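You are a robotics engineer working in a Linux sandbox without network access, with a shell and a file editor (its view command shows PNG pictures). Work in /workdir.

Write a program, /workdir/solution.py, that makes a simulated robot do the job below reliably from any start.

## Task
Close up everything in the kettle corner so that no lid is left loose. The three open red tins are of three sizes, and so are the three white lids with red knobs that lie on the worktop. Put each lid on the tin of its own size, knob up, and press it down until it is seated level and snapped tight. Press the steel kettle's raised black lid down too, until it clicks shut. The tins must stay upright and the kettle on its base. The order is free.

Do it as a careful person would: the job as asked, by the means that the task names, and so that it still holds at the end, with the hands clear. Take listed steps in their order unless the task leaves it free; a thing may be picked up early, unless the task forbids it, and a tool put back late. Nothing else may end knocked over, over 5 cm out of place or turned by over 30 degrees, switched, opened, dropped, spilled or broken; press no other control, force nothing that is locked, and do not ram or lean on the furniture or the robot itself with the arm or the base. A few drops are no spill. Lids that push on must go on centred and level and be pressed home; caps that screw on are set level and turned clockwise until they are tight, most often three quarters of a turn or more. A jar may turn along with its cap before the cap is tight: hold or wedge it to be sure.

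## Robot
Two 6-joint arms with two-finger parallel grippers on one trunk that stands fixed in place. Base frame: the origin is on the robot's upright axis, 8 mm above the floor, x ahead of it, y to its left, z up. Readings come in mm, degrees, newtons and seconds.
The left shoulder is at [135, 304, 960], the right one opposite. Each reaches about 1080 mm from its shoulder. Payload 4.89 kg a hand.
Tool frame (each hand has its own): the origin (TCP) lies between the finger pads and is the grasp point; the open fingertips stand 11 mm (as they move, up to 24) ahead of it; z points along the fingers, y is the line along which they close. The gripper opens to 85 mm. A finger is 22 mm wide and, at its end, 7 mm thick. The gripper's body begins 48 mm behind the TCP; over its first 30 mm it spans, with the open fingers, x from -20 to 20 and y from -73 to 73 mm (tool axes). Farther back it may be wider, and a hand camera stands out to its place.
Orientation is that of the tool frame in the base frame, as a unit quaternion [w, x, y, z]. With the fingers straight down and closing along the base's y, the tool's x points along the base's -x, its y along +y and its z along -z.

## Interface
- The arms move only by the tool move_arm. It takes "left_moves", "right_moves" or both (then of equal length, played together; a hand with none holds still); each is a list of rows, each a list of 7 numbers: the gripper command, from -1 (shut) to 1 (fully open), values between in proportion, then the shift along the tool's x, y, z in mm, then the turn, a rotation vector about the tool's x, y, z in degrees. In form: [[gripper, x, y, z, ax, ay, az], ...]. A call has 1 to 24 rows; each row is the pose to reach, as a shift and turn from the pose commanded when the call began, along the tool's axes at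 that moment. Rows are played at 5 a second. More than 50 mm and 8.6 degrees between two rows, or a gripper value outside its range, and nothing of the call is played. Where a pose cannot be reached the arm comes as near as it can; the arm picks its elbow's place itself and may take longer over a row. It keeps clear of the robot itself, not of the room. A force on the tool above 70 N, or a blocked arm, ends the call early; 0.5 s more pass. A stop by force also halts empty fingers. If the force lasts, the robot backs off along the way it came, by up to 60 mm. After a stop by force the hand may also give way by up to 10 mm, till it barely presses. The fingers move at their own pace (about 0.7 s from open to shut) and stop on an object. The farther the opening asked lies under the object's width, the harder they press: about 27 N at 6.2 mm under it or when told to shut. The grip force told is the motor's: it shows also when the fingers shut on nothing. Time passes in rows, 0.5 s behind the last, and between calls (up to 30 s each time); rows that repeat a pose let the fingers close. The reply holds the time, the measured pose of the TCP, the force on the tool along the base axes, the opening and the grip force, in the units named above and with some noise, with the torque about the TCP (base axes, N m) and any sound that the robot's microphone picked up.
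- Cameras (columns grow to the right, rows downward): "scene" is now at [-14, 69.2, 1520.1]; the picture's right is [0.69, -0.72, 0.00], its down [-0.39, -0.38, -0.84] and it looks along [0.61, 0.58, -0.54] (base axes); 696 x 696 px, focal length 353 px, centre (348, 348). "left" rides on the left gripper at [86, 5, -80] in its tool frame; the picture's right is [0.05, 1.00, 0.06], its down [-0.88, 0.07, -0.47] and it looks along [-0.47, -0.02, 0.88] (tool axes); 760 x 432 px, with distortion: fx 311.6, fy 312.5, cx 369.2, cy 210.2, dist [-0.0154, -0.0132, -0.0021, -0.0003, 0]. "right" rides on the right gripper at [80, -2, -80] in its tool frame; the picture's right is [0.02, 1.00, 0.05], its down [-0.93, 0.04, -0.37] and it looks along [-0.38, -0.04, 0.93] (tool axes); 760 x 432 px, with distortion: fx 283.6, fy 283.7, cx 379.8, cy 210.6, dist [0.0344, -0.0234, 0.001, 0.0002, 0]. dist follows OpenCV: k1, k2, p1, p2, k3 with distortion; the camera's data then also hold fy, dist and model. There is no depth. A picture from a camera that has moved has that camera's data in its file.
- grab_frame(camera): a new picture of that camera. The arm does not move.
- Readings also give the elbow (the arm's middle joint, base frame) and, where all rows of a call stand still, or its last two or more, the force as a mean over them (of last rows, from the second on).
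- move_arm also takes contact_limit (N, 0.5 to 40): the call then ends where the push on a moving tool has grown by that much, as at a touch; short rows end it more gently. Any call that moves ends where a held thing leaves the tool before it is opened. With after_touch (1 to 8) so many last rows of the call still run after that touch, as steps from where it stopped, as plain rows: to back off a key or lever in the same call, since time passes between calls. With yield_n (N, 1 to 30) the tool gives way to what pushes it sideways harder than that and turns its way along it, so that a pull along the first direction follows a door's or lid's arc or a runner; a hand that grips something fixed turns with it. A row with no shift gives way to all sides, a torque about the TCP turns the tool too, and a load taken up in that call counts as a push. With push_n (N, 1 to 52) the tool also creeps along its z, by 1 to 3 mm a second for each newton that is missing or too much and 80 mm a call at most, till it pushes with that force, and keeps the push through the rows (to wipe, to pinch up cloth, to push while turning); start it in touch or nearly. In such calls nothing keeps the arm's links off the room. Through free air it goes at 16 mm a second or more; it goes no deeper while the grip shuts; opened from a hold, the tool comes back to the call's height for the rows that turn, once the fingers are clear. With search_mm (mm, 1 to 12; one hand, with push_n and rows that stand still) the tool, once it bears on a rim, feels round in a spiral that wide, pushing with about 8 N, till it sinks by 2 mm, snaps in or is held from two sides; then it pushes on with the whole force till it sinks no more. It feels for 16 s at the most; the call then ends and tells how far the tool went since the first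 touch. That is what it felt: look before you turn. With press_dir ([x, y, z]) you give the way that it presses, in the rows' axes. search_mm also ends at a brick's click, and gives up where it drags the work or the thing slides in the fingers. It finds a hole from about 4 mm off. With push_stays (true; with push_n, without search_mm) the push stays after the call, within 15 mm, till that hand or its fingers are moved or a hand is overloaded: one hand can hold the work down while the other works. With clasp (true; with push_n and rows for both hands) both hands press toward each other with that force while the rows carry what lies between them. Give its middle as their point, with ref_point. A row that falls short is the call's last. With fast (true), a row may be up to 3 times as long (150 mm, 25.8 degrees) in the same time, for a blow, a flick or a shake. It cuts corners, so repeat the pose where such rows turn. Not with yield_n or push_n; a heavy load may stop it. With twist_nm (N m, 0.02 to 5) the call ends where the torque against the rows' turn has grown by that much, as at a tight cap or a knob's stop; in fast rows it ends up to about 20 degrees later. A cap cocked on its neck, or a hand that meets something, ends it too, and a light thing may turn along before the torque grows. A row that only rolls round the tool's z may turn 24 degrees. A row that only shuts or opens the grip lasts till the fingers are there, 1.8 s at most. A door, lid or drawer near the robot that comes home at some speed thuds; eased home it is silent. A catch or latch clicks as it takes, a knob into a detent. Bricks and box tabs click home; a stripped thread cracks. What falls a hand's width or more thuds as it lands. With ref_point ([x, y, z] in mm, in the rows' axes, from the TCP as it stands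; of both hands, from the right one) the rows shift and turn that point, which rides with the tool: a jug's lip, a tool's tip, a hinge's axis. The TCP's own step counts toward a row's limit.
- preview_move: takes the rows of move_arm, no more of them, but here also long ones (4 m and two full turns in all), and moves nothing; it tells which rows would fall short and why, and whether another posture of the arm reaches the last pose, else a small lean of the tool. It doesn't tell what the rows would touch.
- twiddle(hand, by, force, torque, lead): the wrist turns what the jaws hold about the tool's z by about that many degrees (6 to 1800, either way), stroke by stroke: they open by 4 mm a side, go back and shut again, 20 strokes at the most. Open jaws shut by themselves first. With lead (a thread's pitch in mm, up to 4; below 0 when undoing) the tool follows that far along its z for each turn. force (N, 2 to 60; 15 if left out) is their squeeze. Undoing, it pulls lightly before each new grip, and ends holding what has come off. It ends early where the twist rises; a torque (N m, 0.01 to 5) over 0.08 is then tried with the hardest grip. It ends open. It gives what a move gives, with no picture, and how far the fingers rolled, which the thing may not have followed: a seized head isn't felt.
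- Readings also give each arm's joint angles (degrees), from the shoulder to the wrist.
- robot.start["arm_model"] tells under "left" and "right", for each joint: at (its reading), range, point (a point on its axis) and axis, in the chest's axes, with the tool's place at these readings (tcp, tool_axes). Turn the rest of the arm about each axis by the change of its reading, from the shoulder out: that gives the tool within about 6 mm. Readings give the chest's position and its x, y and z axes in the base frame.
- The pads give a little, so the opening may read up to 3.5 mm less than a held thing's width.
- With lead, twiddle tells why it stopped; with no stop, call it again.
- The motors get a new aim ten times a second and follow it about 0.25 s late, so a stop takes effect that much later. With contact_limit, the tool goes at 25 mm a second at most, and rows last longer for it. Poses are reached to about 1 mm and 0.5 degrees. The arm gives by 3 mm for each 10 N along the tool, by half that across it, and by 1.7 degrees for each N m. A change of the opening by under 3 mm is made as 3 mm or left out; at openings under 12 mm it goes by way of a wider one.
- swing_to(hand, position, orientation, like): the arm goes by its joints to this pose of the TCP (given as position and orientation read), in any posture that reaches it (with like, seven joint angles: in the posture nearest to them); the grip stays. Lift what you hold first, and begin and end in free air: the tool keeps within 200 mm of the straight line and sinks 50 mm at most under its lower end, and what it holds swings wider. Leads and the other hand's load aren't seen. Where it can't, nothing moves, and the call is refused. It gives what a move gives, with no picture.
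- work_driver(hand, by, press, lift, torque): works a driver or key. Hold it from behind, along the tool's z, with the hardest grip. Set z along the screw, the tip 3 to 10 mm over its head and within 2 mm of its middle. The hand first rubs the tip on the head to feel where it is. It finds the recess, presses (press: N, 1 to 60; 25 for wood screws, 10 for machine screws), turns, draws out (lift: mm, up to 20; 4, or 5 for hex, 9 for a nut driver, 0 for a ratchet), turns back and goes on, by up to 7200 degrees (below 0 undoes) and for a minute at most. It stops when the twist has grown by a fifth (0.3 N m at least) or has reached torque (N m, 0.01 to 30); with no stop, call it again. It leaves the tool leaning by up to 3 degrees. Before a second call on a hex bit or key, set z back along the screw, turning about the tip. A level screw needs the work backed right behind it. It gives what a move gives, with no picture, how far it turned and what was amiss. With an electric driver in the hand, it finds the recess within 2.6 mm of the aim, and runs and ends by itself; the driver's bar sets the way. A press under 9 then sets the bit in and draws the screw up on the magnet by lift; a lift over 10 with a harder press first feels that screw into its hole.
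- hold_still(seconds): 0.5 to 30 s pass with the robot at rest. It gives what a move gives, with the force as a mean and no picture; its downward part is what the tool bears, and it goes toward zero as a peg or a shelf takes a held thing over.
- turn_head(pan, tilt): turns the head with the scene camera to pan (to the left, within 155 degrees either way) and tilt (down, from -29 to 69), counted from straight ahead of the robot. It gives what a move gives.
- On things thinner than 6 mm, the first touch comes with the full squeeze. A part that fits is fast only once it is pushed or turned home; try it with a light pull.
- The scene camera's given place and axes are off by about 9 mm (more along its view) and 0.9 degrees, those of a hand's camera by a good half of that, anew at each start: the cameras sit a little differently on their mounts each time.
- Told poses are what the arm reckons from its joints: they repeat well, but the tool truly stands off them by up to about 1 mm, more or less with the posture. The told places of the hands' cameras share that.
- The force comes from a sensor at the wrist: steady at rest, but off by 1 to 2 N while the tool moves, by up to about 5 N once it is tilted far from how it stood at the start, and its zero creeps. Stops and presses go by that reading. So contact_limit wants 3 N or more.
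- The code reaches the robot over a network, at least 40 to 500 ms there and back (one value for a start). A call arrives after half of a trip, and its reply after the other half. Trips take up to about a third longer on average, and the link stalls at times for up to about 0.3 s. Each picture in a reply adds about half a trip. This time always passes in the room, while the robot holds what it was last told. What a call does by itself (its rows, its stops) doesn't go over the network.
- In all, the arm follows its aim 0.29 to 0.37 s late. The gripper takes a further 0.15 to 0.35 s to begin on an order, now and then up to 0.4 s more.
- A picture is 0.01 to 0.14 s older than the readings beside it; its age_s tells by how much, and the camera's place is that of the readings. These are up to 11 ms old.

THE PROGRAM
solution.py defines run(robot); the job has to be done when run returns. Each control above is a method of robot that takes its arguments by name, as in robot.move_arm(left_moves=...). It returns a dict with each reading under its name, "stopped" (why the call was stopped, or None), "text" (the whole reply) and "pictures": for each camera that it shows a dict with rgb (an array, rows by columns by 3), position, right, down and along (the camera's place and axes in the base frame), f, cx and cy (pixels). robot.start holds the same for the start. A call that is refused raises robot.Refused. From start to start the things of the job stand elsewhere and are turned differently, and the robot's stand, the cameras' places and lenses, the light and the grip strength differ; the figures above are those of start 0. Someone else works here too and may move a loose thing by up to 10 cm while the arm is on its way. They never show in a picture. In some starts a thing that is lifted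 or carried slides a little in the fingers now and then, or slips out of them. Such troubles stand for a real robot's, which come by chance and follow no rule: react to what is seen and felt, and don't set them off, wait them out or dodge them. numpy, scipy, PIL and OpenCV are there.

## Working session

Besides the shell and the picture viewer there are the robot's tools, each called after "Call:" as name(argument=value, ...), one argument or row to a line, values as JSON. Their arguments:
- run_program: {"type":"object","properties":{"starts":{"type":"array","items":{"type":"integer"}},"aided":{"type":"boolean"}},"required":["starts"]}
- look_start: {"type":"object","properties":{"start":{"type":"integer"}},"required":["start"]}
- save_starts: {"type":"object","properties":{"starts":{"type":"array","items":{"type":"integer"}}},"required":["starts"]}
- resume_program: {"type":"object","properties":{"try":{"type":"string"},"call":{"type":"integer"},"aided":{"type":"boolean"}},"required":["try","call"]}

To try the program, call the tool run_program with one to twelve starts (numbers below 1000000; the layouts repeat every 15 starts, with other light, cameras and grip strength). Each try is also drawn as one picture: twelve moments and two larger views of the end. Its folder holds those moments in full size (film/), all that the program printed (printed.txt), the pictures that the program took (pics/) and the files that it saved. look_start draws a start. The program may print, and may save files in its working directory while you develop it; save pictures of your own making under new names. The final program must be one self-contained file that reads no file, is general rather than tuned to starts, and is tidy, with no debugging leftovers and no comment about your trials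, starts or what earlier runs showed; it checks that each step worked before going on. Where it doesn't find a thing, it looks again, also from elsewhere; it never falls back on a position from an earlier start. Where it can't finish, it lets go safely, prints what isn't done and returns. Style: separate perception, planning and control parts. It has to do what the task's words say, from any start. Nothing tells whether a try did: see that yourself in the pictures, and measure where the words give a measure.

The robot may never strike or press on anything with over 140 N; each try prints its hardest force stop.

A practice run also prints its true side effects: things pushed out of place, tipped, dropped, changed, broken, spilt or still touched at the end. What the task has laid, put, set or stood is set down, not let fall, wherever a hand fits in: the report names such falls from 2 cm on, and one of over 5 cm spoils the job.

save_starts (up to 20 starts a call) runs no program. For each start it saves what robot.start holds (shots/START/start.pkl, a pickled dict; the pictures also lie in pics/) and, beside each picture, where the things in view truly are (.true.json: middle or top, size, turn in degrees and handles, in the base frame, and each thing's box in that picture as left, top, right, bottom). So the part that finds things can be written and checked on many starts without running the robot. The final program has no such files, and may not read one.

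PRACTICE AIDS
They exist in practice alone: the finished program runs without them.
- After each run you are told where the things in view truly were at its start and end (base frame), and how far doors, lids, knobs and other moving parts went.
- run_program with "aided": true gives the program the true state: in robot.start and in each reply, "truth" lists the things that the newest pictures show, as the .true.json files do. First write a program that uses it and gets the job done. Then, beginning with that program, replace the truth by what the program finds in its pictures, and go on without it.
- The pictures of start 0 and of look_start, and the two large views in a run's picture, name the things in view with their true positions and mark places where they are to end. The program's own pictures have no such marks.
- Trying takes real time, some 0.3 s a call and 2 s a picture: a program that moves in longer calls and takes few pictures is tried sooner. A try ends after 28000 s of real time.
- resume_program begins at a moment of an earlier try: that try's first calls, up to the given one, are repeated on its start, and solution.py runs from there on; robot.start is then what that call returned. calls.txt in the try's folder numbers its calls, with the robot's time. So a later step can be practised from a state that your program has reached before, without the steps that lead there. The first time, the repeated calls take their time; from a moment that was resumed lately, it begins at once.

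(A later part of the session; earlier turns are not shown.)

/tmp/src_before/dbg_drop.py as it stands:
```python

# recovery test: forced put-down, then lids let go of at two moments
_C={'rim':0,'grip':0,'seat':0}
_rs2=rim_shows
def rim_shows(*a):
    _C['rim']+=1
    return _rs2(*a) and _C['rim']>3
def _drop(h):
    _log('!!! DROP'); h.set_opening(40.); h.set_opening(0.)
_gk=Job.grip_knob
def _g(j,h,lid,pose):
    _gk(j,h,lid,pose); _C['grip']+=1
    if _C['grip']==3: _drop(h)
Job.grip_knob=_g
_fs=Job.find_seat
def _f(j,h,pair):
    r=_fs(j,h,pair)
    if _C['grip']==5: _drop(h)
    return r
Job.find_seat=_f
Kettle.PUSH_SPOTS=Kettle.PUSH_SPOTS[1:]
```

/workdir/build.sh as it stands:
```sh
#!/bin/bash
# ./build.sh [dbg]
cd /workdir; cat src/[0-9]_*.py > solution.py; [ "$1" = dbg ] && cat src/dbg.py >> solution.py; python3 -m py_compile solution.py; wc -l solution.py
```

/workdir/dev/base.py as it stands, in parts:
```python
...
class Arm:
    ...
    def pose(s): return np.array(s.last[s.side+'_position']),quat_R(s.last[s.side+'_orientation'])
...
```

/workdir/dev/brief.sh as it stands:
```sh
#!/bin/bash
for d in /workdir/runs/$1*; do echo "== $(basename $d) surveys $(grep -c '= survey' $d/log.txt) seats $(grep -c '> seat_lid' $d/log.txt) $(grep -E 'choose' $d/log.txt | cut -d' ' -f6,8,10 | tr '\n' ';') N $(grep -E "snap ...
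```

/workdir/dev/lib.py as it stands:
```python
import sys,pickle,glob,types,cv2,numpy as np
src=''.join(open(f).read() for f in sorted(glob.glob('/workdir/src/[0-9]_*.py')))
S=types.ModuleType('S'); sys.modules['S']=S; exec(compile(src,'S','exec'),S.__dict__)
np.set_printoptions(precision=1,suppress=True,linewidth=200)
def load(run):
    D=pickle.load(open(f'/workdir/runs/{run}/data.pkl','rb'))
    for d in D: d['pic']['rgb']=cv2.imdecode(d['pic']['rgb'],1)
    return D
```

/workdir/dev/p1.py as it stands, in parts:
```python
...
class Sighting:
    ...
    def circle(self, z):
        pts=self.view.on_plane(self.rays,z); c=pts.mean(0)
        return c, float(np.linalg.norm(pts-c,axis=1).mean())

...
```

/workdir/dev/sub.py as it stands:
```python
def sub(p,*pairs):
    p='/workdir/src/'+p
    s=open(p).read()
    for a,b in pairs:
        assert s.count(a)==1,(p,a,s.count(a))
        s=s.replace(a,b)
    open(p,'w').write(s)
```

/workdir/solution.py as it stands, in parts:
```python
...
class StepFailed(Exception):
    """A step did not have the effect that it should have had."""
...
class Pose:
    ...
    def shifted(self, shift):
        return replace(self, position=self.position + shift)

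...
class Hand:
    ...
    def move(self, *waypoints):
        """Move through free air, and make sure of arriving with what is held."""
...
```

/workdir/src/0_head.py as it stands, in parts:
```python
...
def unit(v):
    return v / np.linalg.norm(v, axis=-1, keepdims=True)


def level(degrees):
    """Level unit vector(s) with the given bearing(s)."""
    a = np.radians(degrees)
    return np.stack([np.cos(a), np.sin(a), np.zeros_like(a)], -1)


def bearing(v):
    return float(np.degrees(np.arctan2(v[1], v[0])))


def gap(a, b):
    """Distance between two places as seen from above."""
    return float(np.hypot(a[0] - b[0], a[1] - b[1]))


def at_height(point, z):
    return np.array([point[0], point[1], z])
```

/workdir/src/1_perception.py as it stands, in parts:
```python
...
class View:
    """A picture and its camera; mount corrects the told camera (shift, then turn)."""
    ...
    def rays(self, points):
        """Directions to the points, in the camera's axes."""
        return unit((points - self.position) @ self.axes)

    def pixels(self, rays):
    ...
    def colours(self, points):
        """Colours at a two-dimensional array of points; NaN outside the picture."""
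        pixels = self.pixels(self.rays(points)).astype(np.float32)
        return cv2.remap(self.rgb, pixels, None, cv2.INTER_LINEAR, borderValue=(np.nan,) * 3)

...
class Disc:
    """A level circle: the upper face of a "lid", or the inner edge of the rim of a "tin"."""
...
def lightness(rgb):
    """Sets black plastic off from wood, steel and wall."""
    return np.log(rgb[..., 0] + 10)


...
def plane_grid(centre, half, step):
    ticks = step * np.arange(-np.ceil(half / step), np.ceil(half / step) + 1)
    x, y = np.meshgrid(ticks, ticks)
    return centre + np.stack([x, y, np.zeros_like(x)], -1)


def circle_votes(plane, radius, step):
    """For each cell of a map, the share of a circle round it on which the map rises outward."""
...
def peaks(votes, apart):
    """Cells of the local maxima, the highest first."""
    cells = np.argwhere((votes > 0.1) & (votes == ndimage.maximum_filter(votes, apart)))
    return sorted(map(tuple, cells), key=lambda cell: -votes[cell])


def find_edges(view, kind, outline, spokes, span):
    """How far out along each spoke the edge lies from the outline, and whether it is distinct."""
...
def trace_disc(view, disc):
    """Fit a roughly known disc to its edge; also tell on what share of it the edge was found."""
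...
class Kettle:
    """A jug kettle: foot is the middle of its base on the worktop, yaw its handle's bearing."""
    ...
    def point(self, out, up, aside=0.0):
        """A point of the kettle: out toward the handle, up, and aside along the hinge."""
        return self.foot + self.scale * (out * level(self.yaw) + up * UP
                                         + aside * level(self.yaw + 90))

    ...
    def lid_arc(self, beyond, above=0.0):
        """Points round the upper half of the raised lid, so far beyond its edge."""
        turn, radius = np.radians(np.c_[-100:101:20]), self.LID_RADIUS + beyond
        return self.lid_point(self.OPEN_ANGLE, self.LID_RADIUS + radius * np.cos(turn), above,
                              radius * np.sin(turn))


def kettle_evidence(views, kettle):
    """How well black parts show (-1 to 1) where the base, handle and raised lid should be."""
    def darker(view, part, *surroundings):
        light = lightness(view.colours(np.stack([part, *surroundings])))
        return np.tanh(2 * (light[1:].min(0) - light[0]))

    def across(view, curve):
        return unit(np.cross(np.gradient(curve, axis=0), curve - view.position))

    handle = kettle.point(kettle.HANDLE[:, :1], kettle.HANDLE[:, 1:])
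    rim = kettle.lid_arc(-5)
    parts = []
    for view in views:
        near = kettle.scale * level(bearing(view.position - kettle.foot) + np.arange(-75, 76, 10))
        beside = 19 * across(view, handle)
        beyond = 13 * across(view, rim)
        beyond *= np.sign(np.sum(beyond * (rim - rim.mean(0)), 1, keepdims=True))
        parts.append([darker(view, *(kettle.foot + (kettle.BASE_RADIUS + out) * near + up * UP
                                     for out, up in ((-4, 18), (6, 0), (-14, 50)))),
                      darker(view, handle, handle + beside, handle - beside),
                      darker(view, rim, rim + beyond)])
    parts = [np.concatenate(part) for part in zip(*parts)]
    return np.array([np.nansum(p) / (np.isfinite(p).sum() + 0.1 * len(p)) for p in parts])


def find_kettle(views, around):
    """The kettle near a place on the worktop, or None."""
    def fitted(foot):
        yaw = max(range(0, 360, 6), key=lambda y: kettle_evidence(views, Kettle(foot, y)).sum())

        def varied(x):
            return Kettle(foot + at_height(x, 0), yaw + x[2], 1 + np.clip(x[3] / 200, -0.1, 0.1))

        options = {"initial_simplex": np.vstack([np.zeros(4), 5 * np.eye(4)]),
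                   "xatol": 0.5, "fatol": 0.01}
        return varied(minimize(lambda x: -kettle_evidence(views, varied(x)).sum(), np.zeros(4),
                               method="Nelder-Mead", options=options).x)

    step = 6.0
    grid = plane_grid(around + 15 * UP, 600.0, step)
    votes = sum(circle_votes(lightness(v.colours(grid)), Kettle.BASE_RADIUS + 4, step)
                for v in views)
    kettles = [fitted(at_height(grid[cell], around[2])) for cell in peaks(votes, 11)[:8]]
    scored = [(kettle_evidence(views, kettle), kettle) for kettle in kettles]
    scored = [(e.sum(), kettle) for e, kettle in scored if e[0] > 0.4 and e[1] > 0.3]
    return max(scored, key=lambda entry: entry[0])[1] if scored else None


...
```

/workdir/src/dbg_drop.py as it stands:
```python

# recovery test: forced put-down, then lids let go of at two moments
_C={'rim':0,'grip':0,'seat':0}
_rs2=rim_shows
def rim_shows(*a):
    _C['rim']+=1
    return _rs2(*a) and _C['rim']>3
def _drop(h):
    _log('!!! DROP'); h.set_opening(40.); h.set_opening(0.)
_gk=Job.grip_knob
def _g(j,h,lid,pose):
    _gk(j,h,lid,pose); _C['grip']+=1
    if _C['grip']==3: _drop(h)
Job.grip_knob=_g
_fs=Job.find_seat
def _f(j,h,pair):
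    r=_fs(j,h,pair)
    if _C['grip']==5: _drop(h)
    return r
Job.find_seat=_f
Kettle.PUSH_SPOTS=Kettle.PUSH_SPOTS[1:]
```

```bash
cd /workdir && grep -B27 -A1 "TRUTH moved salt" runs/019_start20/log.txt | cut -c1-125; grep -B9 "= survey" runs/019_start11/log.txt | grep -E "^[=>]" | cut -c1-150; grep "= survey" runs/019_start20/log.txt
```

```text
> find_seat
  #104 t212.0 r n18  [671.6, -348.5, 1098.7] F [-2.3, -0.5, 1.3] op 22.9  
  #105 t214.2 r n6 {'contact_limit': 6.0} [671.7, -348.4, 1071.2] F [-3.0, -0.5, 0.5] op 22.9  
= check_held_lid #106 pic27 cpu0.0 held [-8.   0.7 26.8] [-8.6  2.2 28.7] l41.5e[-0.2 -2.1  2.5]tilt5
= refresh #106 pic27 cpu0.0 l46.3e[-0.4 -0.2  0.3]
  #107 t218.0 r n12  [670.9, -348.6, 1260.6] F [-2.6, -0.6, 0.5] op 22.9  
= check_held_lid #108 pic28 cpu0.0 held [-8.   0.7 26.8] [-8.5  2.2 27.6] l41.5e[-0.  -2.3  1.9]tilt5
= refresh #108 pic28 cpu0.0 l51.5e[-0.2  0.9  0.1] l46.3e[-1.1 -0.   0.3] t36.3e[-82.9  23.4   1.8]
  #109 t222.4 r n15  [531.6, -344.6, 1118.0] F [-2.7, 0.0, 1.1] op 22.9  
  #110 t225.4 r n10 {'contact_limit': 6.0} [531.8, -344.9, 1070.2] F [-2.8, -0.9, 0.4] op 22.9  
= check_held_lid #111 pic29 cpu0.0 held [-8.   0.7 26.8] [-9.5  2.2 28.6] l41.5e[-0.1 -1.6  1.5]tilt5
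= refresh #111 pic29 cpu0.0 t36.3e[-3.1 -1.9  1.8]
  #112 t228.2 r n7  [604.9, -332.9, 1098.5] F [-3.4, -1.0, 0.2] op 22.9  
  #113 t230.3 r n6 {'contact_limit': 6.0} [605.1, -333.0, 1070.9] F [-3.0, -0.4, 0.4] op 22.9  
= check_held_lid #114 pic30 cpu0.0 held [-8.   0.7 26.8] [-8.9  2.1 28.3] l41.5e[-0.8 -1.7  2.2]tilt5
= refresh #114 pic30 cpu0.0 t36.3e[-2.4 -1.8  1.8]
  #115 t233.3 r n8  [695.0, -307.0, 1098.7] F [-3.2, -0.7, -0.1] op 22.9  
  #116 t236.4 r n11 {'contact_limit': 6.0} [695.6, -306.7, 1044.9] F [-3.2, 0.0, 0.7] op 22.9  
= check_held_lid #117 pic31 cpu0.0 held [-8.   0.7 26.8] [-8.3  2.2 28.6] l41.5e[-0.3 -1.4  2.2]tilt5
= rim [2.5 2.8 3. ] t36.3e[-2.4 -1.8  1.8]
  #118 t238.3 r n3  [712.8, -333.3, 1045.9] F [-3.5, -0.5, 0.8] op 22.9  
  #119 t240.8 r n10 {'contact_limit': 4.0} [714.1, -332.6, 1030.1] F [-3.7, -0.8, 4.1] op 22.9 STOP  row 9 (right hand): the 
  #120 t242.9 r n6 {'push_n': 6.0} [714.0, -332.8, 1029.2] F [-3.4, -2.0, 5.0] op 22.9  
  #121 t245.1 r n6 {'push_n': 12.0} [713.9, -332.8, 1028.7] F [-3.9, -3.0, 10.9] op 22.9  
  #122 t247.2 r n6 {'push_n': 18.0} [713.9, -333.3, 1027.0] F [-5.9, -4.7, 18.9] op 22.9  {'heard': 'snap'}
  #123 t249.4 r n6 {'push_n': 1.5} [714.3, -333.5, 1027.7] F [-2.9, -0.7, 0.2] op 22.9  
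> let_go
   TRUTH moved salt tin lid [718.0, -337.0, 1009.0] [715.0, -339.0, 1008.0] 0 None
  #124 t251.2 r n1  [714.1, -333.5, 1027.7] F [-2.7, -0.7, 0.7] op 48.0  
= survey #14 pic5 cpu3.9 left mount [-1.1  3.   1.5 -0.4 -0.  -0.2] top 914.9 l46.6e[-0.2  0.6 -0.1] t47.8e[ 0.5  0.7 -0.8] l51.7e[-0.1  0.9 -0.5] t37
= survey #26 pic11 cpu3.8 left mount [-1.3  2.3  2.7 -0.5  0.  -0.2] top 914.9 l46.6e[-0.3  0.1 -1.1] t42.4e[ 0.3  0.2 -1. ] t47.8e[ 0.9  0.5 -2. ] l5
= survey #38 pic17 cpu3.9 left mount [-1.7  1.7  1.3 -0.6 -0.  -0.1] top 914.9 l51.7e[-0.7  0.9  1.1] l46.6e[-0.6  0.7  1.1] t47.8e[-0.4  1.   0. ] l4
= survey #14 pic5 cpu4.4 right mount [ 3.3 -5.6 -0.7  0.2 -0.1  0.1] top 905.6 l51.5e[-0.6  0.5  2.6] l46.3e[-0.9 -0.2  2.8] l41.5[ 860.7 -495.8  909.9] t36.3e[-1.9 -1.6  1.8] t41.7e[-1.7 -0.1  1.3] t46.9e[-1.1  0.1  1.1] K[ 717.3 -712.3  905.6] 92 0.98
```

```bash
cd /workdir && grep "= survey" runs/019_start11/log.txt | sed 's/e\[[^]]*\]//g' | cut -c70-220; cat > /tmp/v.py <<'E'
import sys; sys.path.insert(0,'/workdir/dev')
from lib import *
D=load('019_start20'); ims=[]
for i in (29,30,31):
    d=D[i]; v=S.View(d['pic'],d['mount']); t=d['truth']['salt tin']; c=np.array([*t['centre'][:2],t['foot_top_z'][1]]); print(t)
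    im=np.nan_to_num(v.colours(S.plane_grid(c,60,0.3)))[...,::-1].astype(np.uint8).copy()
    disc,sh=S.trace_disc(v,S.Disc('tin',c,36.3)); print(disc.centre-c,disc.radius,sh,v.position-c)
    sp=S.level(np.arange(0,360,8.)); e,ok=S.find_edges(v,'tin',disc.centre+disc.radius*sp,sp,5)
    for p in (disc.centre-c+(disc.radius+e[:,None])*sp)[ok]: cv2.circle(im,tuple((200+p[:2]/.3).round().astype(int)),1,(0,255,0),-1)
    for p in 40*sp[::2]: cv2.circle(im,tuple((200+p[:2]/.3).round().astype(int)),1,(255,255,0),-1)
    ims.append(im)
cv2.imwrite('/tmp/v.png',np.hstack(ims))
E
python3 /tmp/v.py
```

```text
op 914.9 l46.6 t47.8 l51.7 t37.5 t42.4 l41.4
top 914.9 l46.6 t42.4 t47.8 l51.7 l41.4 t37.5
top 914.9 l51.7 l46.6 t47.8 l41.4 t42.4 t37.5 K[734.8 712.9 914.9] 175 0.97
{'name': 'salt tin', 'centre': [719.0, -337.0, 948.0], 'size': [80.0, 80.0, 90.0], 'yaw': -56.0, 'tilt': 0, 'foot_top_z': [903.0, 993.0]}
[-1.5 -1.6  0. ] 37.57834203810198 1.0 [-167.7  -32.   179.9]
{'name': 'salt tin', 'centre': [719.0, -337.0, 948.0], 'size': [80.0, 80.0, 90.0], 'yaw': -56.0, 'tilt': 0, 'foot_top_z': [903.0, 993.0]}
[-1.5 -1.6  0. ] 37.66041520028292 1.0 [-94.2 -20.1 180.8]
{'name': 'salt tin', 'centre': [719.0, -337.0, 948.0], 'size': [80.0, 80.0, 90.0], 'yaw': -56.0, 'tilt': 0, 'foot_top_z': [903.0, 993.0]}
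[-0.9 -1.6  0. ] 38.20458357038312 0.4444444444444444 [ -3.5   6.1 154.4]
```

View /tmp/v.png

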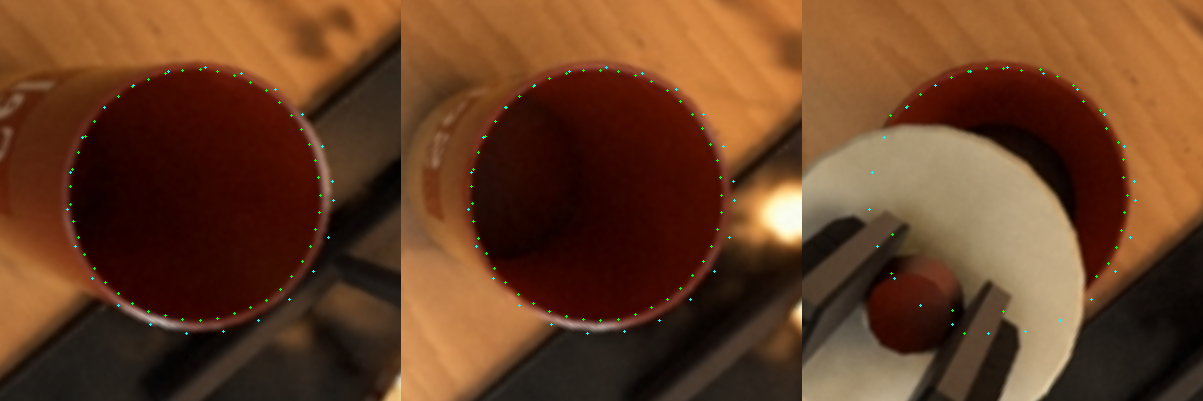

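```bash
cd /workdir && cat > dev/kettles.py <<'E'
import sys,os,time; sys.path.insert(0,'/workdir/dev')
from lib import *
np.set_printoptions(precision=2)
TR=pickle.load(open('dev/truths.pkl','rb'))
def cases(pre):
    for run in sorted(os.listdir('runs')):
        if run[:3] in pre and os.path.exists(f'runs/{run}/data.pkl'):
            D=load(run); m=next(d['mount'] for d in D[6:] if d['cam']==D[0]['cam'])
            V=[S.View(d['pic'],m) for d in D[:6]]; P=D[6]['discs']
            mid=S.at_height(np.mean([c for _,c,_ in P],0),np.median([c[2]-4.5 for k,c,_ in P if k=='lid']))
            T=TR[int(run.split('start')[1])%15]['kettle base']
            yield run,V,mid,T
if __name__=='__main__':
  for run,V,mid,T in cases(sys.argv[1:]):
    grid = S.plane_grid(mid + 15 * S.UP, 600.0, 6.)
    votes = sum(S.circle_votes(S.lightness(v.colours(grid)), 90, 6.) for v in V)
    pk=S.peaks(votes,11); rank=next((i for i,c in enumerate(pk) if S.gap(grid[c],T['centre'])<25),-1)
    k=S.find_kettle(V,mid)
    print(run,'rank',rank,round(S.gap(grid[pk[rank]],T['centre'])),'true',S.kettle_evidence(V,S.Kettle(S.at_height(T['centre'],mid[2]),T['yaw'])),k and (S.kettle_evidence(V,k),round(S.gap(k.foot,T['centre'])),round((k.yaw-T['yaw']+180)%360-180)))
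E
(python3 dev/kettles.py 019 018 010 > /tmp/a.txt & python3 dev/kettles.py 017 011 > /tmp/b.txt; wait); cat /tmp/a.txt /tmp/b.txt | sed 's/array//'
```

```text
010_start10 rank 0 10 true [0.68 0.69 0.34] (([0.77, 0.69, 0.59]), 3, 4)
010_start101 rank 1 5 true [0.77 0.28 0.09] (([0.78, 0.4 , 0.29]), 2, -3)
010_start102 rank 1 7 true [0.66 0.69 0.4 ] (([0.77, 0.68, 0.62]), 4, 4)
010_start103 rank 0 3 true [0.67 0.56 0.46] (([0.75, 0.74, 0.48]), 2, 3)
010_start104 rank 0 4 true [0.75 0.61 0.46] (([0.78, 0.72, 0.6 ]), 2, 4)
010_start25 rank 0 6 true [0.68 0.77 0.38] (([0.79, 0.77, 0.59]), 1, 2)
018_start1 rank 0 6 true [0.69 0.66 0.43] (([0.77, 0.67, 0.55]), 1, 0)
018_start11 rank 1 3 true [0.67 0.13 0.17] (([0.77, 0.32, 0.3 ]), 3, -2)
018_start2 rank 1 6 true [0.63 0.58 0.23] (([0.73, 0.67, 0.41]), 1, 3)
018_start3 rank 1 5 true [0.45 0.2  0.15] None
018_start5 rank 2 5 true [0.67 0.37 0.42] (([0.75, 0.53, 0.52]), 3, 3)
018_start9 rank 0 14 true [0.61 0.67 0.31] (([0.74, 0.65, 0.52]), 3, 3)
019_start1 rank 0 6 true [0.69 0.64 0.42] (([0.78, 0.65, 0.55]), 1, 0)
019_start10 rank 0 6 true [0.68 0.69 0.34] (([0.78, 0.69, 0.56]), 2, 2)
019_start11 rank 1 3 true [0.69 0.14 0.19] (([0.76, 0.32, 0.3 ]), 1, -3)
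019_start20 rank 0 5 true [0.63 0.53 0.3 ] (([0.72, 0.57, 0.47]), 2, 4)
019_start3 rank 1 5 true [0.46 0.18 0.1 ] None
019_start5 rank 2 5 true [0.66 0.32 0.43] (([0.75, 0.53, 0.5 ]), 3, 2)
011_start105 rank 1 1 true [0.78 0.36 0.23] (([0.8 , 0.48, 0.35]), 3, 5)
011_start106 rank 0 6 true [0.67 0.55 0.45] (([0.79, 0.71, 0.65]), 2, 2)
011_start107 rank 0 6 true [0.72 0.66 0.48] (([0.77, 0.71, 0.56]), 1, 3)
011_start108 rank 1 5 true [0.59 0.29 0.18] (([0.75, 0.32, 0.35]), 2, -3)
011_start109 rank 1 6 true [0.67 0.57 0.38] (([0.76, 0.61, 0.55]), 2, 2)
011_start110 rank 0 2 true [0.65 0.4  0.37] (([0.69, 0.48, 0.46]), 6, 4)
011_start111 rank 0 5 true [0.69 0.58 0.44] (([0.78, 0.71, 0.57]), 3, 4)
011_start112 rank 1 3 true [0.6  0.41 0.44] (([0.75, 0.66, 0.56]), 4, 2)
017_start113 rank 2 6 true [0.59 0.57 0.4 ] (([0.75, 0.69, 0.6 ]), 2, 3)
017_start114 rank 1 5 true [0.71 0.66 0.32] (([0.8 , 0.74, 0.6 ]), 2, 2)
017_start115 rank 0 6 true [0.7  0.76 0.39] (([0.81, 0.75, 0.46]), 4, 0)
017_start116 rank 1 5 true [0.73 0.27 0.27] (([0.77, 0.38, 0.31]), 4, -2)
017_start117 rank 0 7 true [0.66 0.79 0.42] (([0.79, 0.78, 0.61]), 2, 1)
017_start118 rank 0 4 true [0.56 0.6  0.46] (([0.77, 0.73, 0.56]), 6, 4)
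017_start119 rank 1 9 true [0.7  0.77 0.46] (([0.75, 0.8 , 0.55]), 2, 2)
017_start120 rank 1 1 true [0.77 0.34 0.35] (([0.82, 0.52, 0.43]), 3, 4)
017_start121 rank 0 7 true [0.71 0.5  0.39] (([0.77, 0.7 , 0.58]), 3, 5)
017_start122 rank 1 6 true [0.68 0.57 0.31] (([0.77, 0.67, 0.53]), 2, 2)
017_start123 rank 1 3 true [0.59 0.33 0.36] (([0.74, 0.37, 0.53]), 5, 1)
017_start124 rank 2 6 true [0.66 0.64 0.38] (([0.74, 0.68, 0.48]), 2, -1)
```

```bash
cd /workdir && cat > /tmp/v.py <<'E'
import sys; sys.path.insert(0,'/workdir/dev')
from kettles import *
rows=[]
for run,V,mid,T in cases(['019']):
    if run not in('019_start3','019_start11','019_start5'): continue
    k=S.Kettle(S.at_height(T['centre'],mid[2]),T['yaw']); ims=[]
    for v in V:
        im=cv2.resize(v.rgb[...,::-1].astype(np.uint8),None,fx=1,fy=1).copy()
        P=np.vstack([k.point(k.HANDLE[:,:1],k.HANDLE[:,1:]),k.lid_arc(-5)])
        for p in v.pixels(v.rays(P)): cv2.circle(im,tuple(p.round().astype(int)),1,(0,255,0),-1)
        c=v.pixels(v.rays(k.point(20,170))); ims.append(cv2.getRectSubPix(im,(230,330),tuple(map(float,np.clip(c,[115,165],[645,267])))))
    rows.append(np.hstack(ims)); print(run,[S.kettle_evidence([v],k).round(1).tolist() for v in V])
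cv2.imwrite('/tmp/v.png',np.vstack(rows))
E
python3 /tmp/v.py
```

```text
019_start11 [[0.8, 0.2, -0.5], [0.6, -0.3, 0.4], [0.8, 0.9, 0.0], [0.0, 0.0, 0.0], [0.6, 0.0, 0.0], [0.7, -0.4, 0.5]]
019_start3 [[0.5, -0.3, -0.1], [0.3, -0.3, 0.2], [0.6, 0.9, -0.5], [0.3, 0.7, 0.0], [0.5, 0.9, 0.0], [0.3, -0.4, 0.3]]
019_start5 [[0.9, 0.2, 0.5], [0.6, -0.1, 0.2], [0.6, 0.4, 0.7], [0.6, -0.7, 0.0], [0.6, 0.8, 0.6], [0.7, 0.9, 0.3]]
```

View /tmp/v.png

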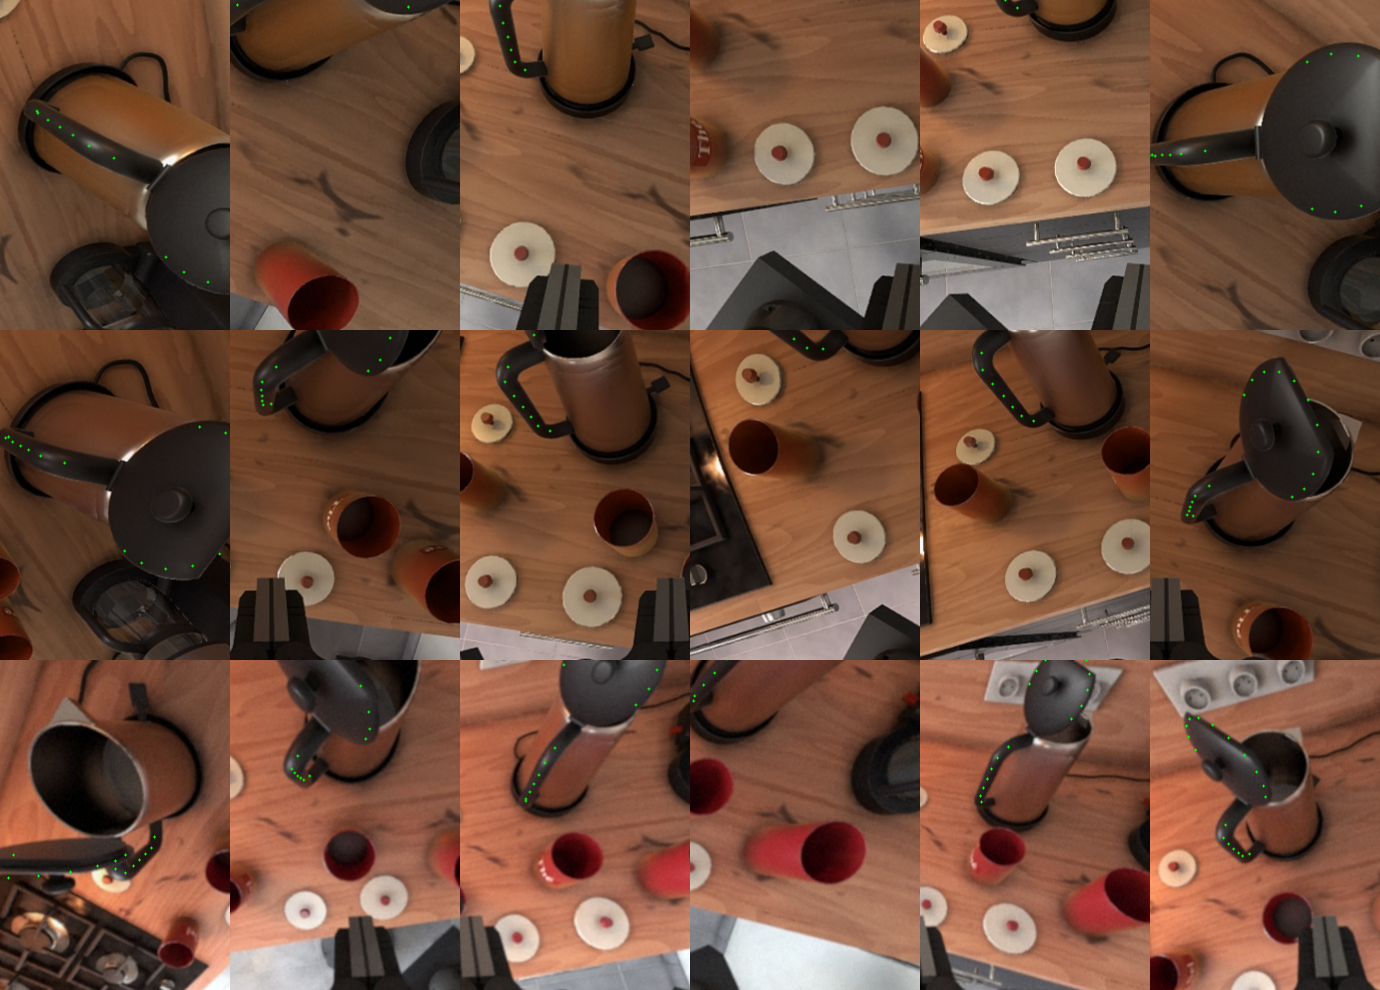

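```bash
cd /workdir && cat > /tmp/kv.py <<'E'
import sys; sys.path.insert(0,'/workdir/dev')
from kettles import *
from scipy.optimize import minimize
mode=sys.argv[1]
def ev(views,kettle):
    def darker(view, part, *sur):
        light = S.lightness(view.colours(np.stack([part, *sur])))
        return np.tanh(2 * (light[1:].min(0) - light[0]))
    across=lambda view,curve:S.unit(np.cross(np.gradient(curve, axis=0), curve - view.position))
    handle = kettle.point(kettle.HANDLE[:, :1], kettle.HANDLE[:, 1:]); rim = kettle.lid_arc(-5); parts=[]
    for view in views:
        near = kettle.scale * S.level(S.bearing(view.position - kettle.foot) + np.arange(-75, 76, 10))
        beside = 19 * across(view, handle); beyond = 13 * across(view, rim)
        beyond *= np.sign(np.sum(beyond * (rim - rim.mean(0)), 1, keepdims=True))
        h=darker(view, handle, handle + beside, handle - beside)
        if 'c' in mode: h=np.maximum(h,0)
        if 's' in mode: h[S.unit(view.position-handle)[:,2]>0.88]=np.nan
        l=darker(view, rim, rim + beyond)
        if 'c' in mode: l=np.maximum(l,0)
        parts.append([darker(view, *(kettle.foot + (86 + out) * near + up * S.UP for out, up in ((-4, 18), (6, 0), (-14, 50)))),h,l])
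    parts = [np.concatenate(part) for part in zip(*parts)]
    return np.array([np.nansum(p) / (np.isfinite(p).sum() + 0.1 * len(p)) for p in parts])
def fitted(views,foot):
    yaw = max(range(0, 360, 6), key=lambda y: ev(views, S.Kettle(foot, y)).sum())
    varied=lambda x:S.Kettle(foot + S.at_height(x, 0), yaw + x[2], 1 + np.clip(x[3] / 200, -0.1, 0.1))
    return varied(minimize(lambda x: -ev(views, varied(x)).sum(), np.zeros(4),method="Nelder-Mead", options={"initial_simplex": np.vstack([np.zeros(4), 5 * np.eye(4)]),"xatol": 0.5, "fatol": 0.01}).x)
TT=[];FF=[]
for run,V,mid,T in cases(['010','011','017','018','019']):
    grid = S.plane_grid(mid + 15 * S.UP, 600.0, 6.)
    votes = sum(S.circle_votes(S.lightness(v.colours(grid)), 90, 6.) for v in V)
    for c in S.peaks(votes,11)[:8]:
        k=fitted(V,S.at_height(grid[c],mid[2])); e=ev(V,k); g=S.gap(k.foot,T['centre'])
        if g<25:
            rival=max(ev(V,S.Kettle(k.foot,k.yaw+y,k.scale)).sum() for y in range(30,331,6))
            TT.append([*e,e.sum(),g,abs((k.yaw-T['yaw']+180)%360-180),e.sum()-rival])
        else: FF.append([*e,e.sum()])
TT=np.array(TT);FF=np.array(FF)
print(mode,len(TT),'true min',TT.min(0),'max',TT.max(0),'\n false max',FF.max(0),'top',FF[np.argsort(-FF[:,3])[:4]].round(2).tolist())
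E
(python3 /tmp/kv.py o & python3 /tmp/kv.py c; wait; python3 /tmp/kv.py s & python3 /tmp/kv.py sc; wait)
```

```text
c 38 true min [0.72 0.43 0.36 1.57 0.52 0.28 0.42] max [0.82 0.82 0.65 2.26 6.13 4.65 1.02] 
 false max [0.35 0.67 0.57 1.04] top [[-0.1, 0.67, 0.47, 1.04], [0.31, 0.3, 0.24, 0.86], [0.06, 0.53, 0.25, 0.83], [0.24, 0.22, 0.29, 0.75]]
o 38 true min [0.69 0.21 0.28 1.23 0.88 0.15 0.33] max [0.82 0.8  0.65 2.18 5.75 4.98 1.22] 
 false max [0.33 0.46 0.44 0.71] top [[0.26, 0.11, 0.34, 0.71], [0.14, 0.11, 0.34, 0.59], [0.33, 0.24, 0.01, 0.57], [0.22, 0.05, 0.28, 0.56]]
s 38 true min [0.69 0.47 0.27 1.57 0.48 0.27 0.52] max [0.83 0.79 0.65 2.17 5.79 5.18 1.15] 
 false max [0.33 0.49 0.46 0.71] top [[0.26, 0.11, 0.34, 0.71], [0.14, 0.11, 0.34, 0.59], [0.05, 0.43, 0.1, 0.58], [0.33, 0.24, 0.01, 0.57]]
sc 38 true min [0.72 0.52 0.38 1.72 0.9  0.17 0.48] max [0.83 0.81 0.64 2.25 5.85 5.04 0.99] 
 false max [0.35 0.7  0.55 0.92] top [[0.04, 0.65, 0.22, 0.92], [0.31, 0.3, 0.24, 0.86], [0.05, 0.61, 0.1, 0.76], [0.24, 0.22, 0.29, 0.75]]
```

```bash
cd /workdir && python3 - <<'E'
import sys; sys.path.insert(0,'/workdir/dev')
from sub import sub
sub('1_perception.py',('''        beside = 19 * across(view, handle)
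''','''        side_on = unit(view.position - handle)[:, 2] < 0.88
        beside = 19 * across(view, handle)
'''),('''handle + beside, handle - beside),''','''handle + beside, handle - beside)[side_on],'''),
('''(np.isfinite(p).sum() + 0.1 * len(p)) for p in parts])''','''(np.isfinite(p).sum() + 5) for p in parts)'''),
('''    return np.array([np.nansum(p) /''','''    return sum(np.nansum(p) /'''),
('''    """How well black parts show (-1 to 1) where the base, handle and raised lid should be."""''','''    """How well black parts show where base, handle and raised lid should be: -1 to 1 for each."""'''),
('''kettle_evidence(views, Kettle(foot, y)).sum())''','''kettle_evidence(views, Kettle(foot, y)))'''),
('''-kettle_evidence(views, varied(x)).sum(),''','''-kettle_evidence(views, varied(x)),'''),
('''    scored = [(kettle_evidence(views, kettle), kettle) for kettle in kettles]
    scored = [(e.sum(), kettle) for e, kettle in scored if e[0] > 0.4 and e[1] > 0.3]
    return max(scored, key=lambda entry: entry[0])[1] if scored else None
''','''    evidence = partial(kettle_evidence, views)
    return max((kettle for kettle in kettles if evidence(kettle) > 1.1), key=evidence, default=None)
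'''))
E
python3 dev/kettles.py 019 018 | sed 's/np.float64//' | awk '{print $1,$7,$8,$9}' | tr '\n' ';'
sed -i "s/_C\['rim'\]>3/_C['rim']>0/" src/dbg_drop.py; python3 - <<'E'
s=open('/workdir/src/dbg_drop.py').read()
s=s.replace("    if _C['grip']==5: _drop(h)\n","    if _C['grip']==1: raise StepFailed('TEST')\n    if _C['grip']==5: h.move(h.pose.shifted(.22*at_height(r.position-h.pose.position,0))); _drop(h)\n").replace("Kettle.PUSH_SPOTS=Kettle.PUSH_SPOTS[1:]\n","")
open('/workdir/src/dbg_drop.py','w').write(s)
E
./build.sh dbg; cat src/dbg_drop.py >> solution.py
```

```text
018_start1 ((2.0223957177598466), 2, 0);018_start11 ((1.6201289839838064), 3, -2);018_start2 ((1.7675563183142033), 4, 3);018_start3 ((1.8361704049584497), 3, -2);018_start5 ((1.8376859475946707), 3, 3);018_start9 ((1.9483215012374173), 3, 3);019_start1 ((2.018313533238002), 2, 0);019_start10 ((2.0451877667534437), 1, 2);019_start11 ((1.641184705628289), 2, -2);019_start20 ((1.8432442218449752), 4, 1);019_start3 ((1.8616206116390668), 2, -2);019_start5 ((1.8528185213504467), 2, 3);1503 solution.py
```

Call:
run_program(
  starts=[3,5,8,11],
  aided=true,
)

```text
start 3: the program ran to its end; ended at 750 s after 360 calls; force stops 0; side effects: none; picture: runs/020_start3/film.png
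truly, at the start (base frame, mm): tea tin middle [607.0, 541.0, 959.0], turned -139.0 degrees; salt tin middle [411.0, 761.0, 951.0], turned -102.0 degrees; sugar tin middle [671.0, 396.0, 966.0], turned 131.0 degrees; kettle lid middle [636.0, 749.0, 1187.0], turned to 82.0 degrees (shut 0.0, open 82.0)
truly, at the end (base frame, mm): tea tin middle [607.0, 541.0, 959.0], turned -139.0 degrees; salt tin middle [411.0, 761.0, 951.0], turned -102.0 degrees; sugar tin middle [671.0, 396.0, 966.0], turned 131.0 degrees; kettle lid middle [685.0, 746.0, 1131.0], turned to -0.0 degrees (shut 0.0, open 82.0); sugar tin lid middle [671.0, 396.0, 1041.0], turned 168.0 degrees
truly, parts that move: kettle lid turns from 0 (shut) to 82 (open) degrees: 82 at the start, -0 to 82 on the way, -0 at the end; coffee maker lid turns from 0 (shut) to 95 (open) degrees: -0 at the start, -0 to -0 on the way, -0 at the end; kettle switch turns from 0 (shut) to 14 (open) degrees: 0 at the start, 0 to 0 on the way, 0 at the end; coffee maker switch turns from -18 (shut) to 18 (open) degrees: -18 at the start, -18 to -18 on the way, -18 at the end; top cutlery unit drawer slides from 0 (shut) to 475 (open) mm: 0 at the start, 0 to 0 on the way, 0 at the end; second cutlery unit drawer slides from 0 (shut) to 475 (open) mm: 0 at the start, 0 to 0 on the way, 0 at the end; toaster cancel button slides from 0 (shut) to 2 (open) mm: -0 at the start, -0 to -0 on the way, -0 at the end; toaster browning dial turns from 0 (shut) to 250 (open) degrees: 100 at the start, 100 to 100 on the way, 100 at the end
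Closed the kettle.
While closing the tin of about 100 mm: TEST.
Closed the tin of about 100 mm.
While closing the tin of about 90 mm: the lid slipped out of the fingers.
Closed the tin of about 90 mm.
While closing the tin of about 80 mm: the lid slipped out of the fingers.
While closing the tin of about 80 mm: not all of the things can be found.
While closing the tin of about 80 mm: not all of the things can be found.
While closing the tin of about 80 mm: not all of the things can be found.
While closing the tin of about 80 mm: not all of the things can be found.
While closing the tin of about 80 mm: not all of the things can be found.
Not closed: the tin of about 80 mm.

start 5: the program ran to its end; ended at 382 s after 206 calls; force stops 0; side effects: none; picture: runs/020_start5/film.png
truly, at the start (base frame, mm): tea tin middle [587.0, -547.0, 956.0], turned 149.0 degrees; salt tin middle [719.0, -337.0, 948.0], turned -56.0 degrees; sugar tin middle [408.0, -673.0, 963.0], turned -45.0 degrees; kettle lid middle [718.0, -659.0, 1184.0], turned to 82.0 degrees (shut 0.0, open 82.0)
truly, at the end (base frame, mm): tea tin middle [585.0, -547.0, 956.0], turned 148.0 degrees; salt tin middle [718.0, -337.0, 948.0], turned -56.0 degrees; sugar tin middle [408.0, -672.0, 963.0], turned -45.0 degrees; kettle lid middle [716.0, -707.0, 1128.0], turned to -0.0 degrees (shut 0.0, open 82.0); tea tin lid middle [585.0, -547.0, 1023.0], turned 119.0 degrees
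truly, parts that move: kettle lid turns from 0 (shut) to 82 (open) degrees: 82 at the start, -0 to 82 on the way, -0 at the end; coffee maker lid turns from 0 (shut) to 95 (open) degrees: -0 at the start, -0 to -0 on the way, -0 at the end; kettle switch turns from 0 (shut) to 14 (open) degrees: 0 at the start, 0 to 0 on the way, 0 at the end; front right hob knob turns from 0 (shut) to 180 (open) degrees: 0 at the start, 0 to 0 on the way, 0 at the end; coffee maker switch turns from -18 (shut) to 18 (open) degrees: -18 at the start, -18 to -18 on the way, -18 at the end; top cutlery unit drawer slides from 0 (shut) to 475 (open) mm: 0 at the start, 0 to 0 on the way, 0 at the end; second cutlery unit drawer slides from 0 (shut) to 475 (open) mm: 0 at the start, 0 to 0 on the way, 0 at the end; back right hob knob turns from 0 (shut) to 180 (open) degrees: 0 at the start, 0 to 0 on the way, 0 at the end
Closed the kettle.
While closing the tin of about 100 mm: TEST.
Closed the tin of about 100 mm.
While closing the tin of about 90 mm: the lid slipped out of the fingers.
Closed the tin of about 90 mm.
While closing the tin of about 80 mm: the lid slipped out of the fingers.
Closed the tin of about 80 mm.
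Everything is closed.

start 8: the program ran to its end; ended at 445 s after 225 calls; force stops 0; side effects: none; picture: runs/020_start8/film.png
truly, at the start (base frame, mm): tea tin middle [807.0, -156.0, 968.0], turned -2.0 degrees; salt tin middle [684.0, 111.0, 961.0], turned 88.0 degrees; sugar tin middle [722.0, -300.0, 976.0], turned 88.0 degrees; kettle lid middle [985.0, -154.0, 1197.0], turned to 82.0 degrees (shut 0.0, open 82.0)
truly, at the end (base frame, mm): tea tin middle [807.0, -156.0, 968.0], turned -2.0 degrees; salt tin middle [684.0, 111.0, 961.0], turned 88.0 degrees; sugar tin middle [722.0, -301.0, 976.0], turned 88.0 degrees; kettle lid middle [1010.0, -196.0, 1141.0], turned to -0.0 degrees (shut 0.0, open 82.0)
truly, parts that move: kettle lid turns from 0 (shut) to 82 (open) degrees: 82 at the start, -0 to 82 on the way, -0 at the end; kettle switch turns from 0 (shut) to 14 (open) degrees: 0 at the start, 0 to 0 on the way, 0 at the end; coffee maker lid turns from 0 (shut) to 95 (open) degrees: -0 at the start, -0 to -0 on the way, -0 at the end; coffee maker switch turns from -18 (shut) to 18 (open) degrees: -18 at the start, -18 to -18 on the way, -18 at the end; top cutlery unit drawer slides from 0 (shut) to 475 (open) mm: 0 at the start, 0 to 0 on the way, 0 at the end; second cutlery unit drawer slides from 0 (shut) to 475 (open) mm: 0 at the start, 0 to 0 on the way, 0 at the end; front right hob knob turns from 0 (shut) to 180 (open) degrees: 0 at the start, 0 to 0 on the way, 0 at the end; back right hob knob turns from 0 (shut) to 180 (open) degrees: 0 at the start, 0 to 0 on the way, 0 at the end
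Closed the kettle.
While closing the tin of about 100 mm: TEST.
Closed the tin of about 100 mm.
While closing the tin of about 90 mm: the lid slipped out of the fingers.
Closed the tin of about 90 mm.
While closing the tin of about 80 mm: the lid slipped out of the fingers.
Closed the tin of about 80 mm.
Everything is closed.

start 11: the program ran to its end; ended at 388 s after 205 calls; force stops 0; side effects: none; picture: runs/020_start11/film.png
truly, at the start (base frame, mm): tea tin middle [311.0, 689.0, 967.0], turned 52.0 degrees; salt tin middle [437.0, 789.0, 960.0], turned 132.0 degrees; sugar tin middle [640.0, 341.0, 975.0], turned 5.0 degrees; kettle lid middle [682.0, 718.0, 1196.0], turned to 82.0 degrees (shut 0.0, open 82.0); tea tin lid middle [388.0, 580.0, 929.0], turned -108.0 degrees; sugar tin lid middle [500.0, 470.0, 929.0], turned -94.0 degrees
truly, at the end (base frame, mm): tea tin middle [311.0, 689.0, 967.0], turned 52.0 degrees; salt tin middle [438.0, 789.0, 960.0], turned 132.0 degrees; sugar tin middle [640.0, 341.0, 975.0], turned 5.0 degrees; kettle lid middle [730.0, 713.0, 1140.0], turned to -0.0 degrees (shut 0.0, open 82.0); sugar tin lid middle [640.0, 341.0, 1049.0], turned -98.0 degrees
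truly, parts that move: kettle lid turns from 0 (shut) to 82 (open) degrees: 82 at the start, -0 to 82 on the way, -0 at the end; front right hob knob turns from 0 (shut) to 180 (open) degrees: 0 at the start, 0 to 0 on the way, 0 at the end; kettle switch turns from 0 (shut) to 14 (open) degrees: 0 at the start, 0 to 0 on the way, 0 at the end; coffee maker lid turns from 0 (shut) to 95 (open) degrees: -0 at the start, -0 to -0 on the way, -0 at the end; coffee maker switch turns from -18 (shut) to 18 (open) degrees: -18 at the start, -18 to -18 on the way, -18 at the end; top cutlery unit drawer slides from 0 (shut) to 475 (open) mm: 0 at the start, 0 to 0 on the way, 0 at the end; second cutlery unit drawer slides from 0 (shut) to 475 (open) mm: 0 at the start, 0 to 0 on the way, 0 at the end; back right hob knob turns from 0 (shut) to 180 (open) degrees: 0 at the start, 0 to 0 on the way, 0 at the end
Closed the kettle.
While closing the tin of about 100 mm: TEST.
Closed the tin of about 100 mm.
While closing the tin of about 90 mm: the lid slipped out of the fingers.
Closed the tin of about 90 mm.
While closing the tin of about 80 mm: the lid slipped out of the fingers.
Closed the tin of about 80 mm.
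Everything is closed.
```

```bash
cd /workdir && dev/brief.sh 020
```

```text
== 020_start11 surveys 4 seats 6 left 64 40;left 67 18;left 77 24;left 136 24;left 156 24;left 162 18;left 134 0; N 18 12 12 18  tilt1 
   TRUTH moved sugar tin lid [501.0, 469.0, 934.0] [500.0, 470.0, 929.0] 0 None
== 020_start3 surveys 18 seats 5 left 67 40;left 78 18;left 78 24;left 152 24;left 173 24;left 177 24; N 18 12 18  tilt1 tilt1 
== 020_start5 surveys 4 seats 6 right 305 40;right 257 30;right 257 24;right 255 24;right 305 24;right 305 30;right 25 30; N 12 18 12 12  tilt1 tilt1 tilt1 
  #158 t289.0 r n1  [635.6, -362.0, 1072.6] F [-0.5, 0.7, -1.0] op 40.3  {'heard': 'thud'}
== 020_start8 surveys 5 seats 6 right 342 60;right 321 30;right 341 24;right 53 18;right 53 24;left 19 42;left 77 30; N 12 18 18 18  
  #179 t363.6 l n1  [661.2, 24.8, 1082.4] F [-2.2, 1.6, 0.2] op 40.0  {'heard': 'thud'}
```

```bash
cd /workdir && ls runs | tail -20 && ls runs/020_start3 && cat runs/020_start3/printed.txt | tail -30 && wc -l src/*.py
```

```text
017_start121
017_start122
017_start123
017_start124
018_start1
018_start11
018_start2
018_start3
018_start5
018_start9
019_start1
019_start10
019_start11
019_start20
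019_start3
019_start5
020_start11
020_start3
020_start5
020_start8
calls.txt
data.pkl
film
film.png
log.txt
pics
printed.txt
solution.py
Closed the kettle.
While closing the tin of about 100 mm: TEST.
Closed the tin of about 100 mm.
While closing the tin of about 90 mm: the lid slipped out of the fingers.
Closed the tin of about 90 mm.
While closing the tin of about 80 mm: the lid slipped out of the fingers.
While closing the tin of about 80 mm: not all of the things can be found.
While closing the tin of about 80 mm: not all of the things can be found.
While closing the tin of about 80 mm: not all of the things can be found.
While closing the tin of about 80 mm: not all of the things can be found.
While closing the tin of about 80 mm: not all of the things can be found.
Not closed: the tin of about 80 mm.
   67 src/0_head.py
  367 src/1_perception.py
  482 src/2_planning.py
  122 src/3_control.py
  402 src/4_job.py
   63 src/dbg.py
   21 src/dbg_drop.py
   18 src/dbg_moved.py
 1542 total
```

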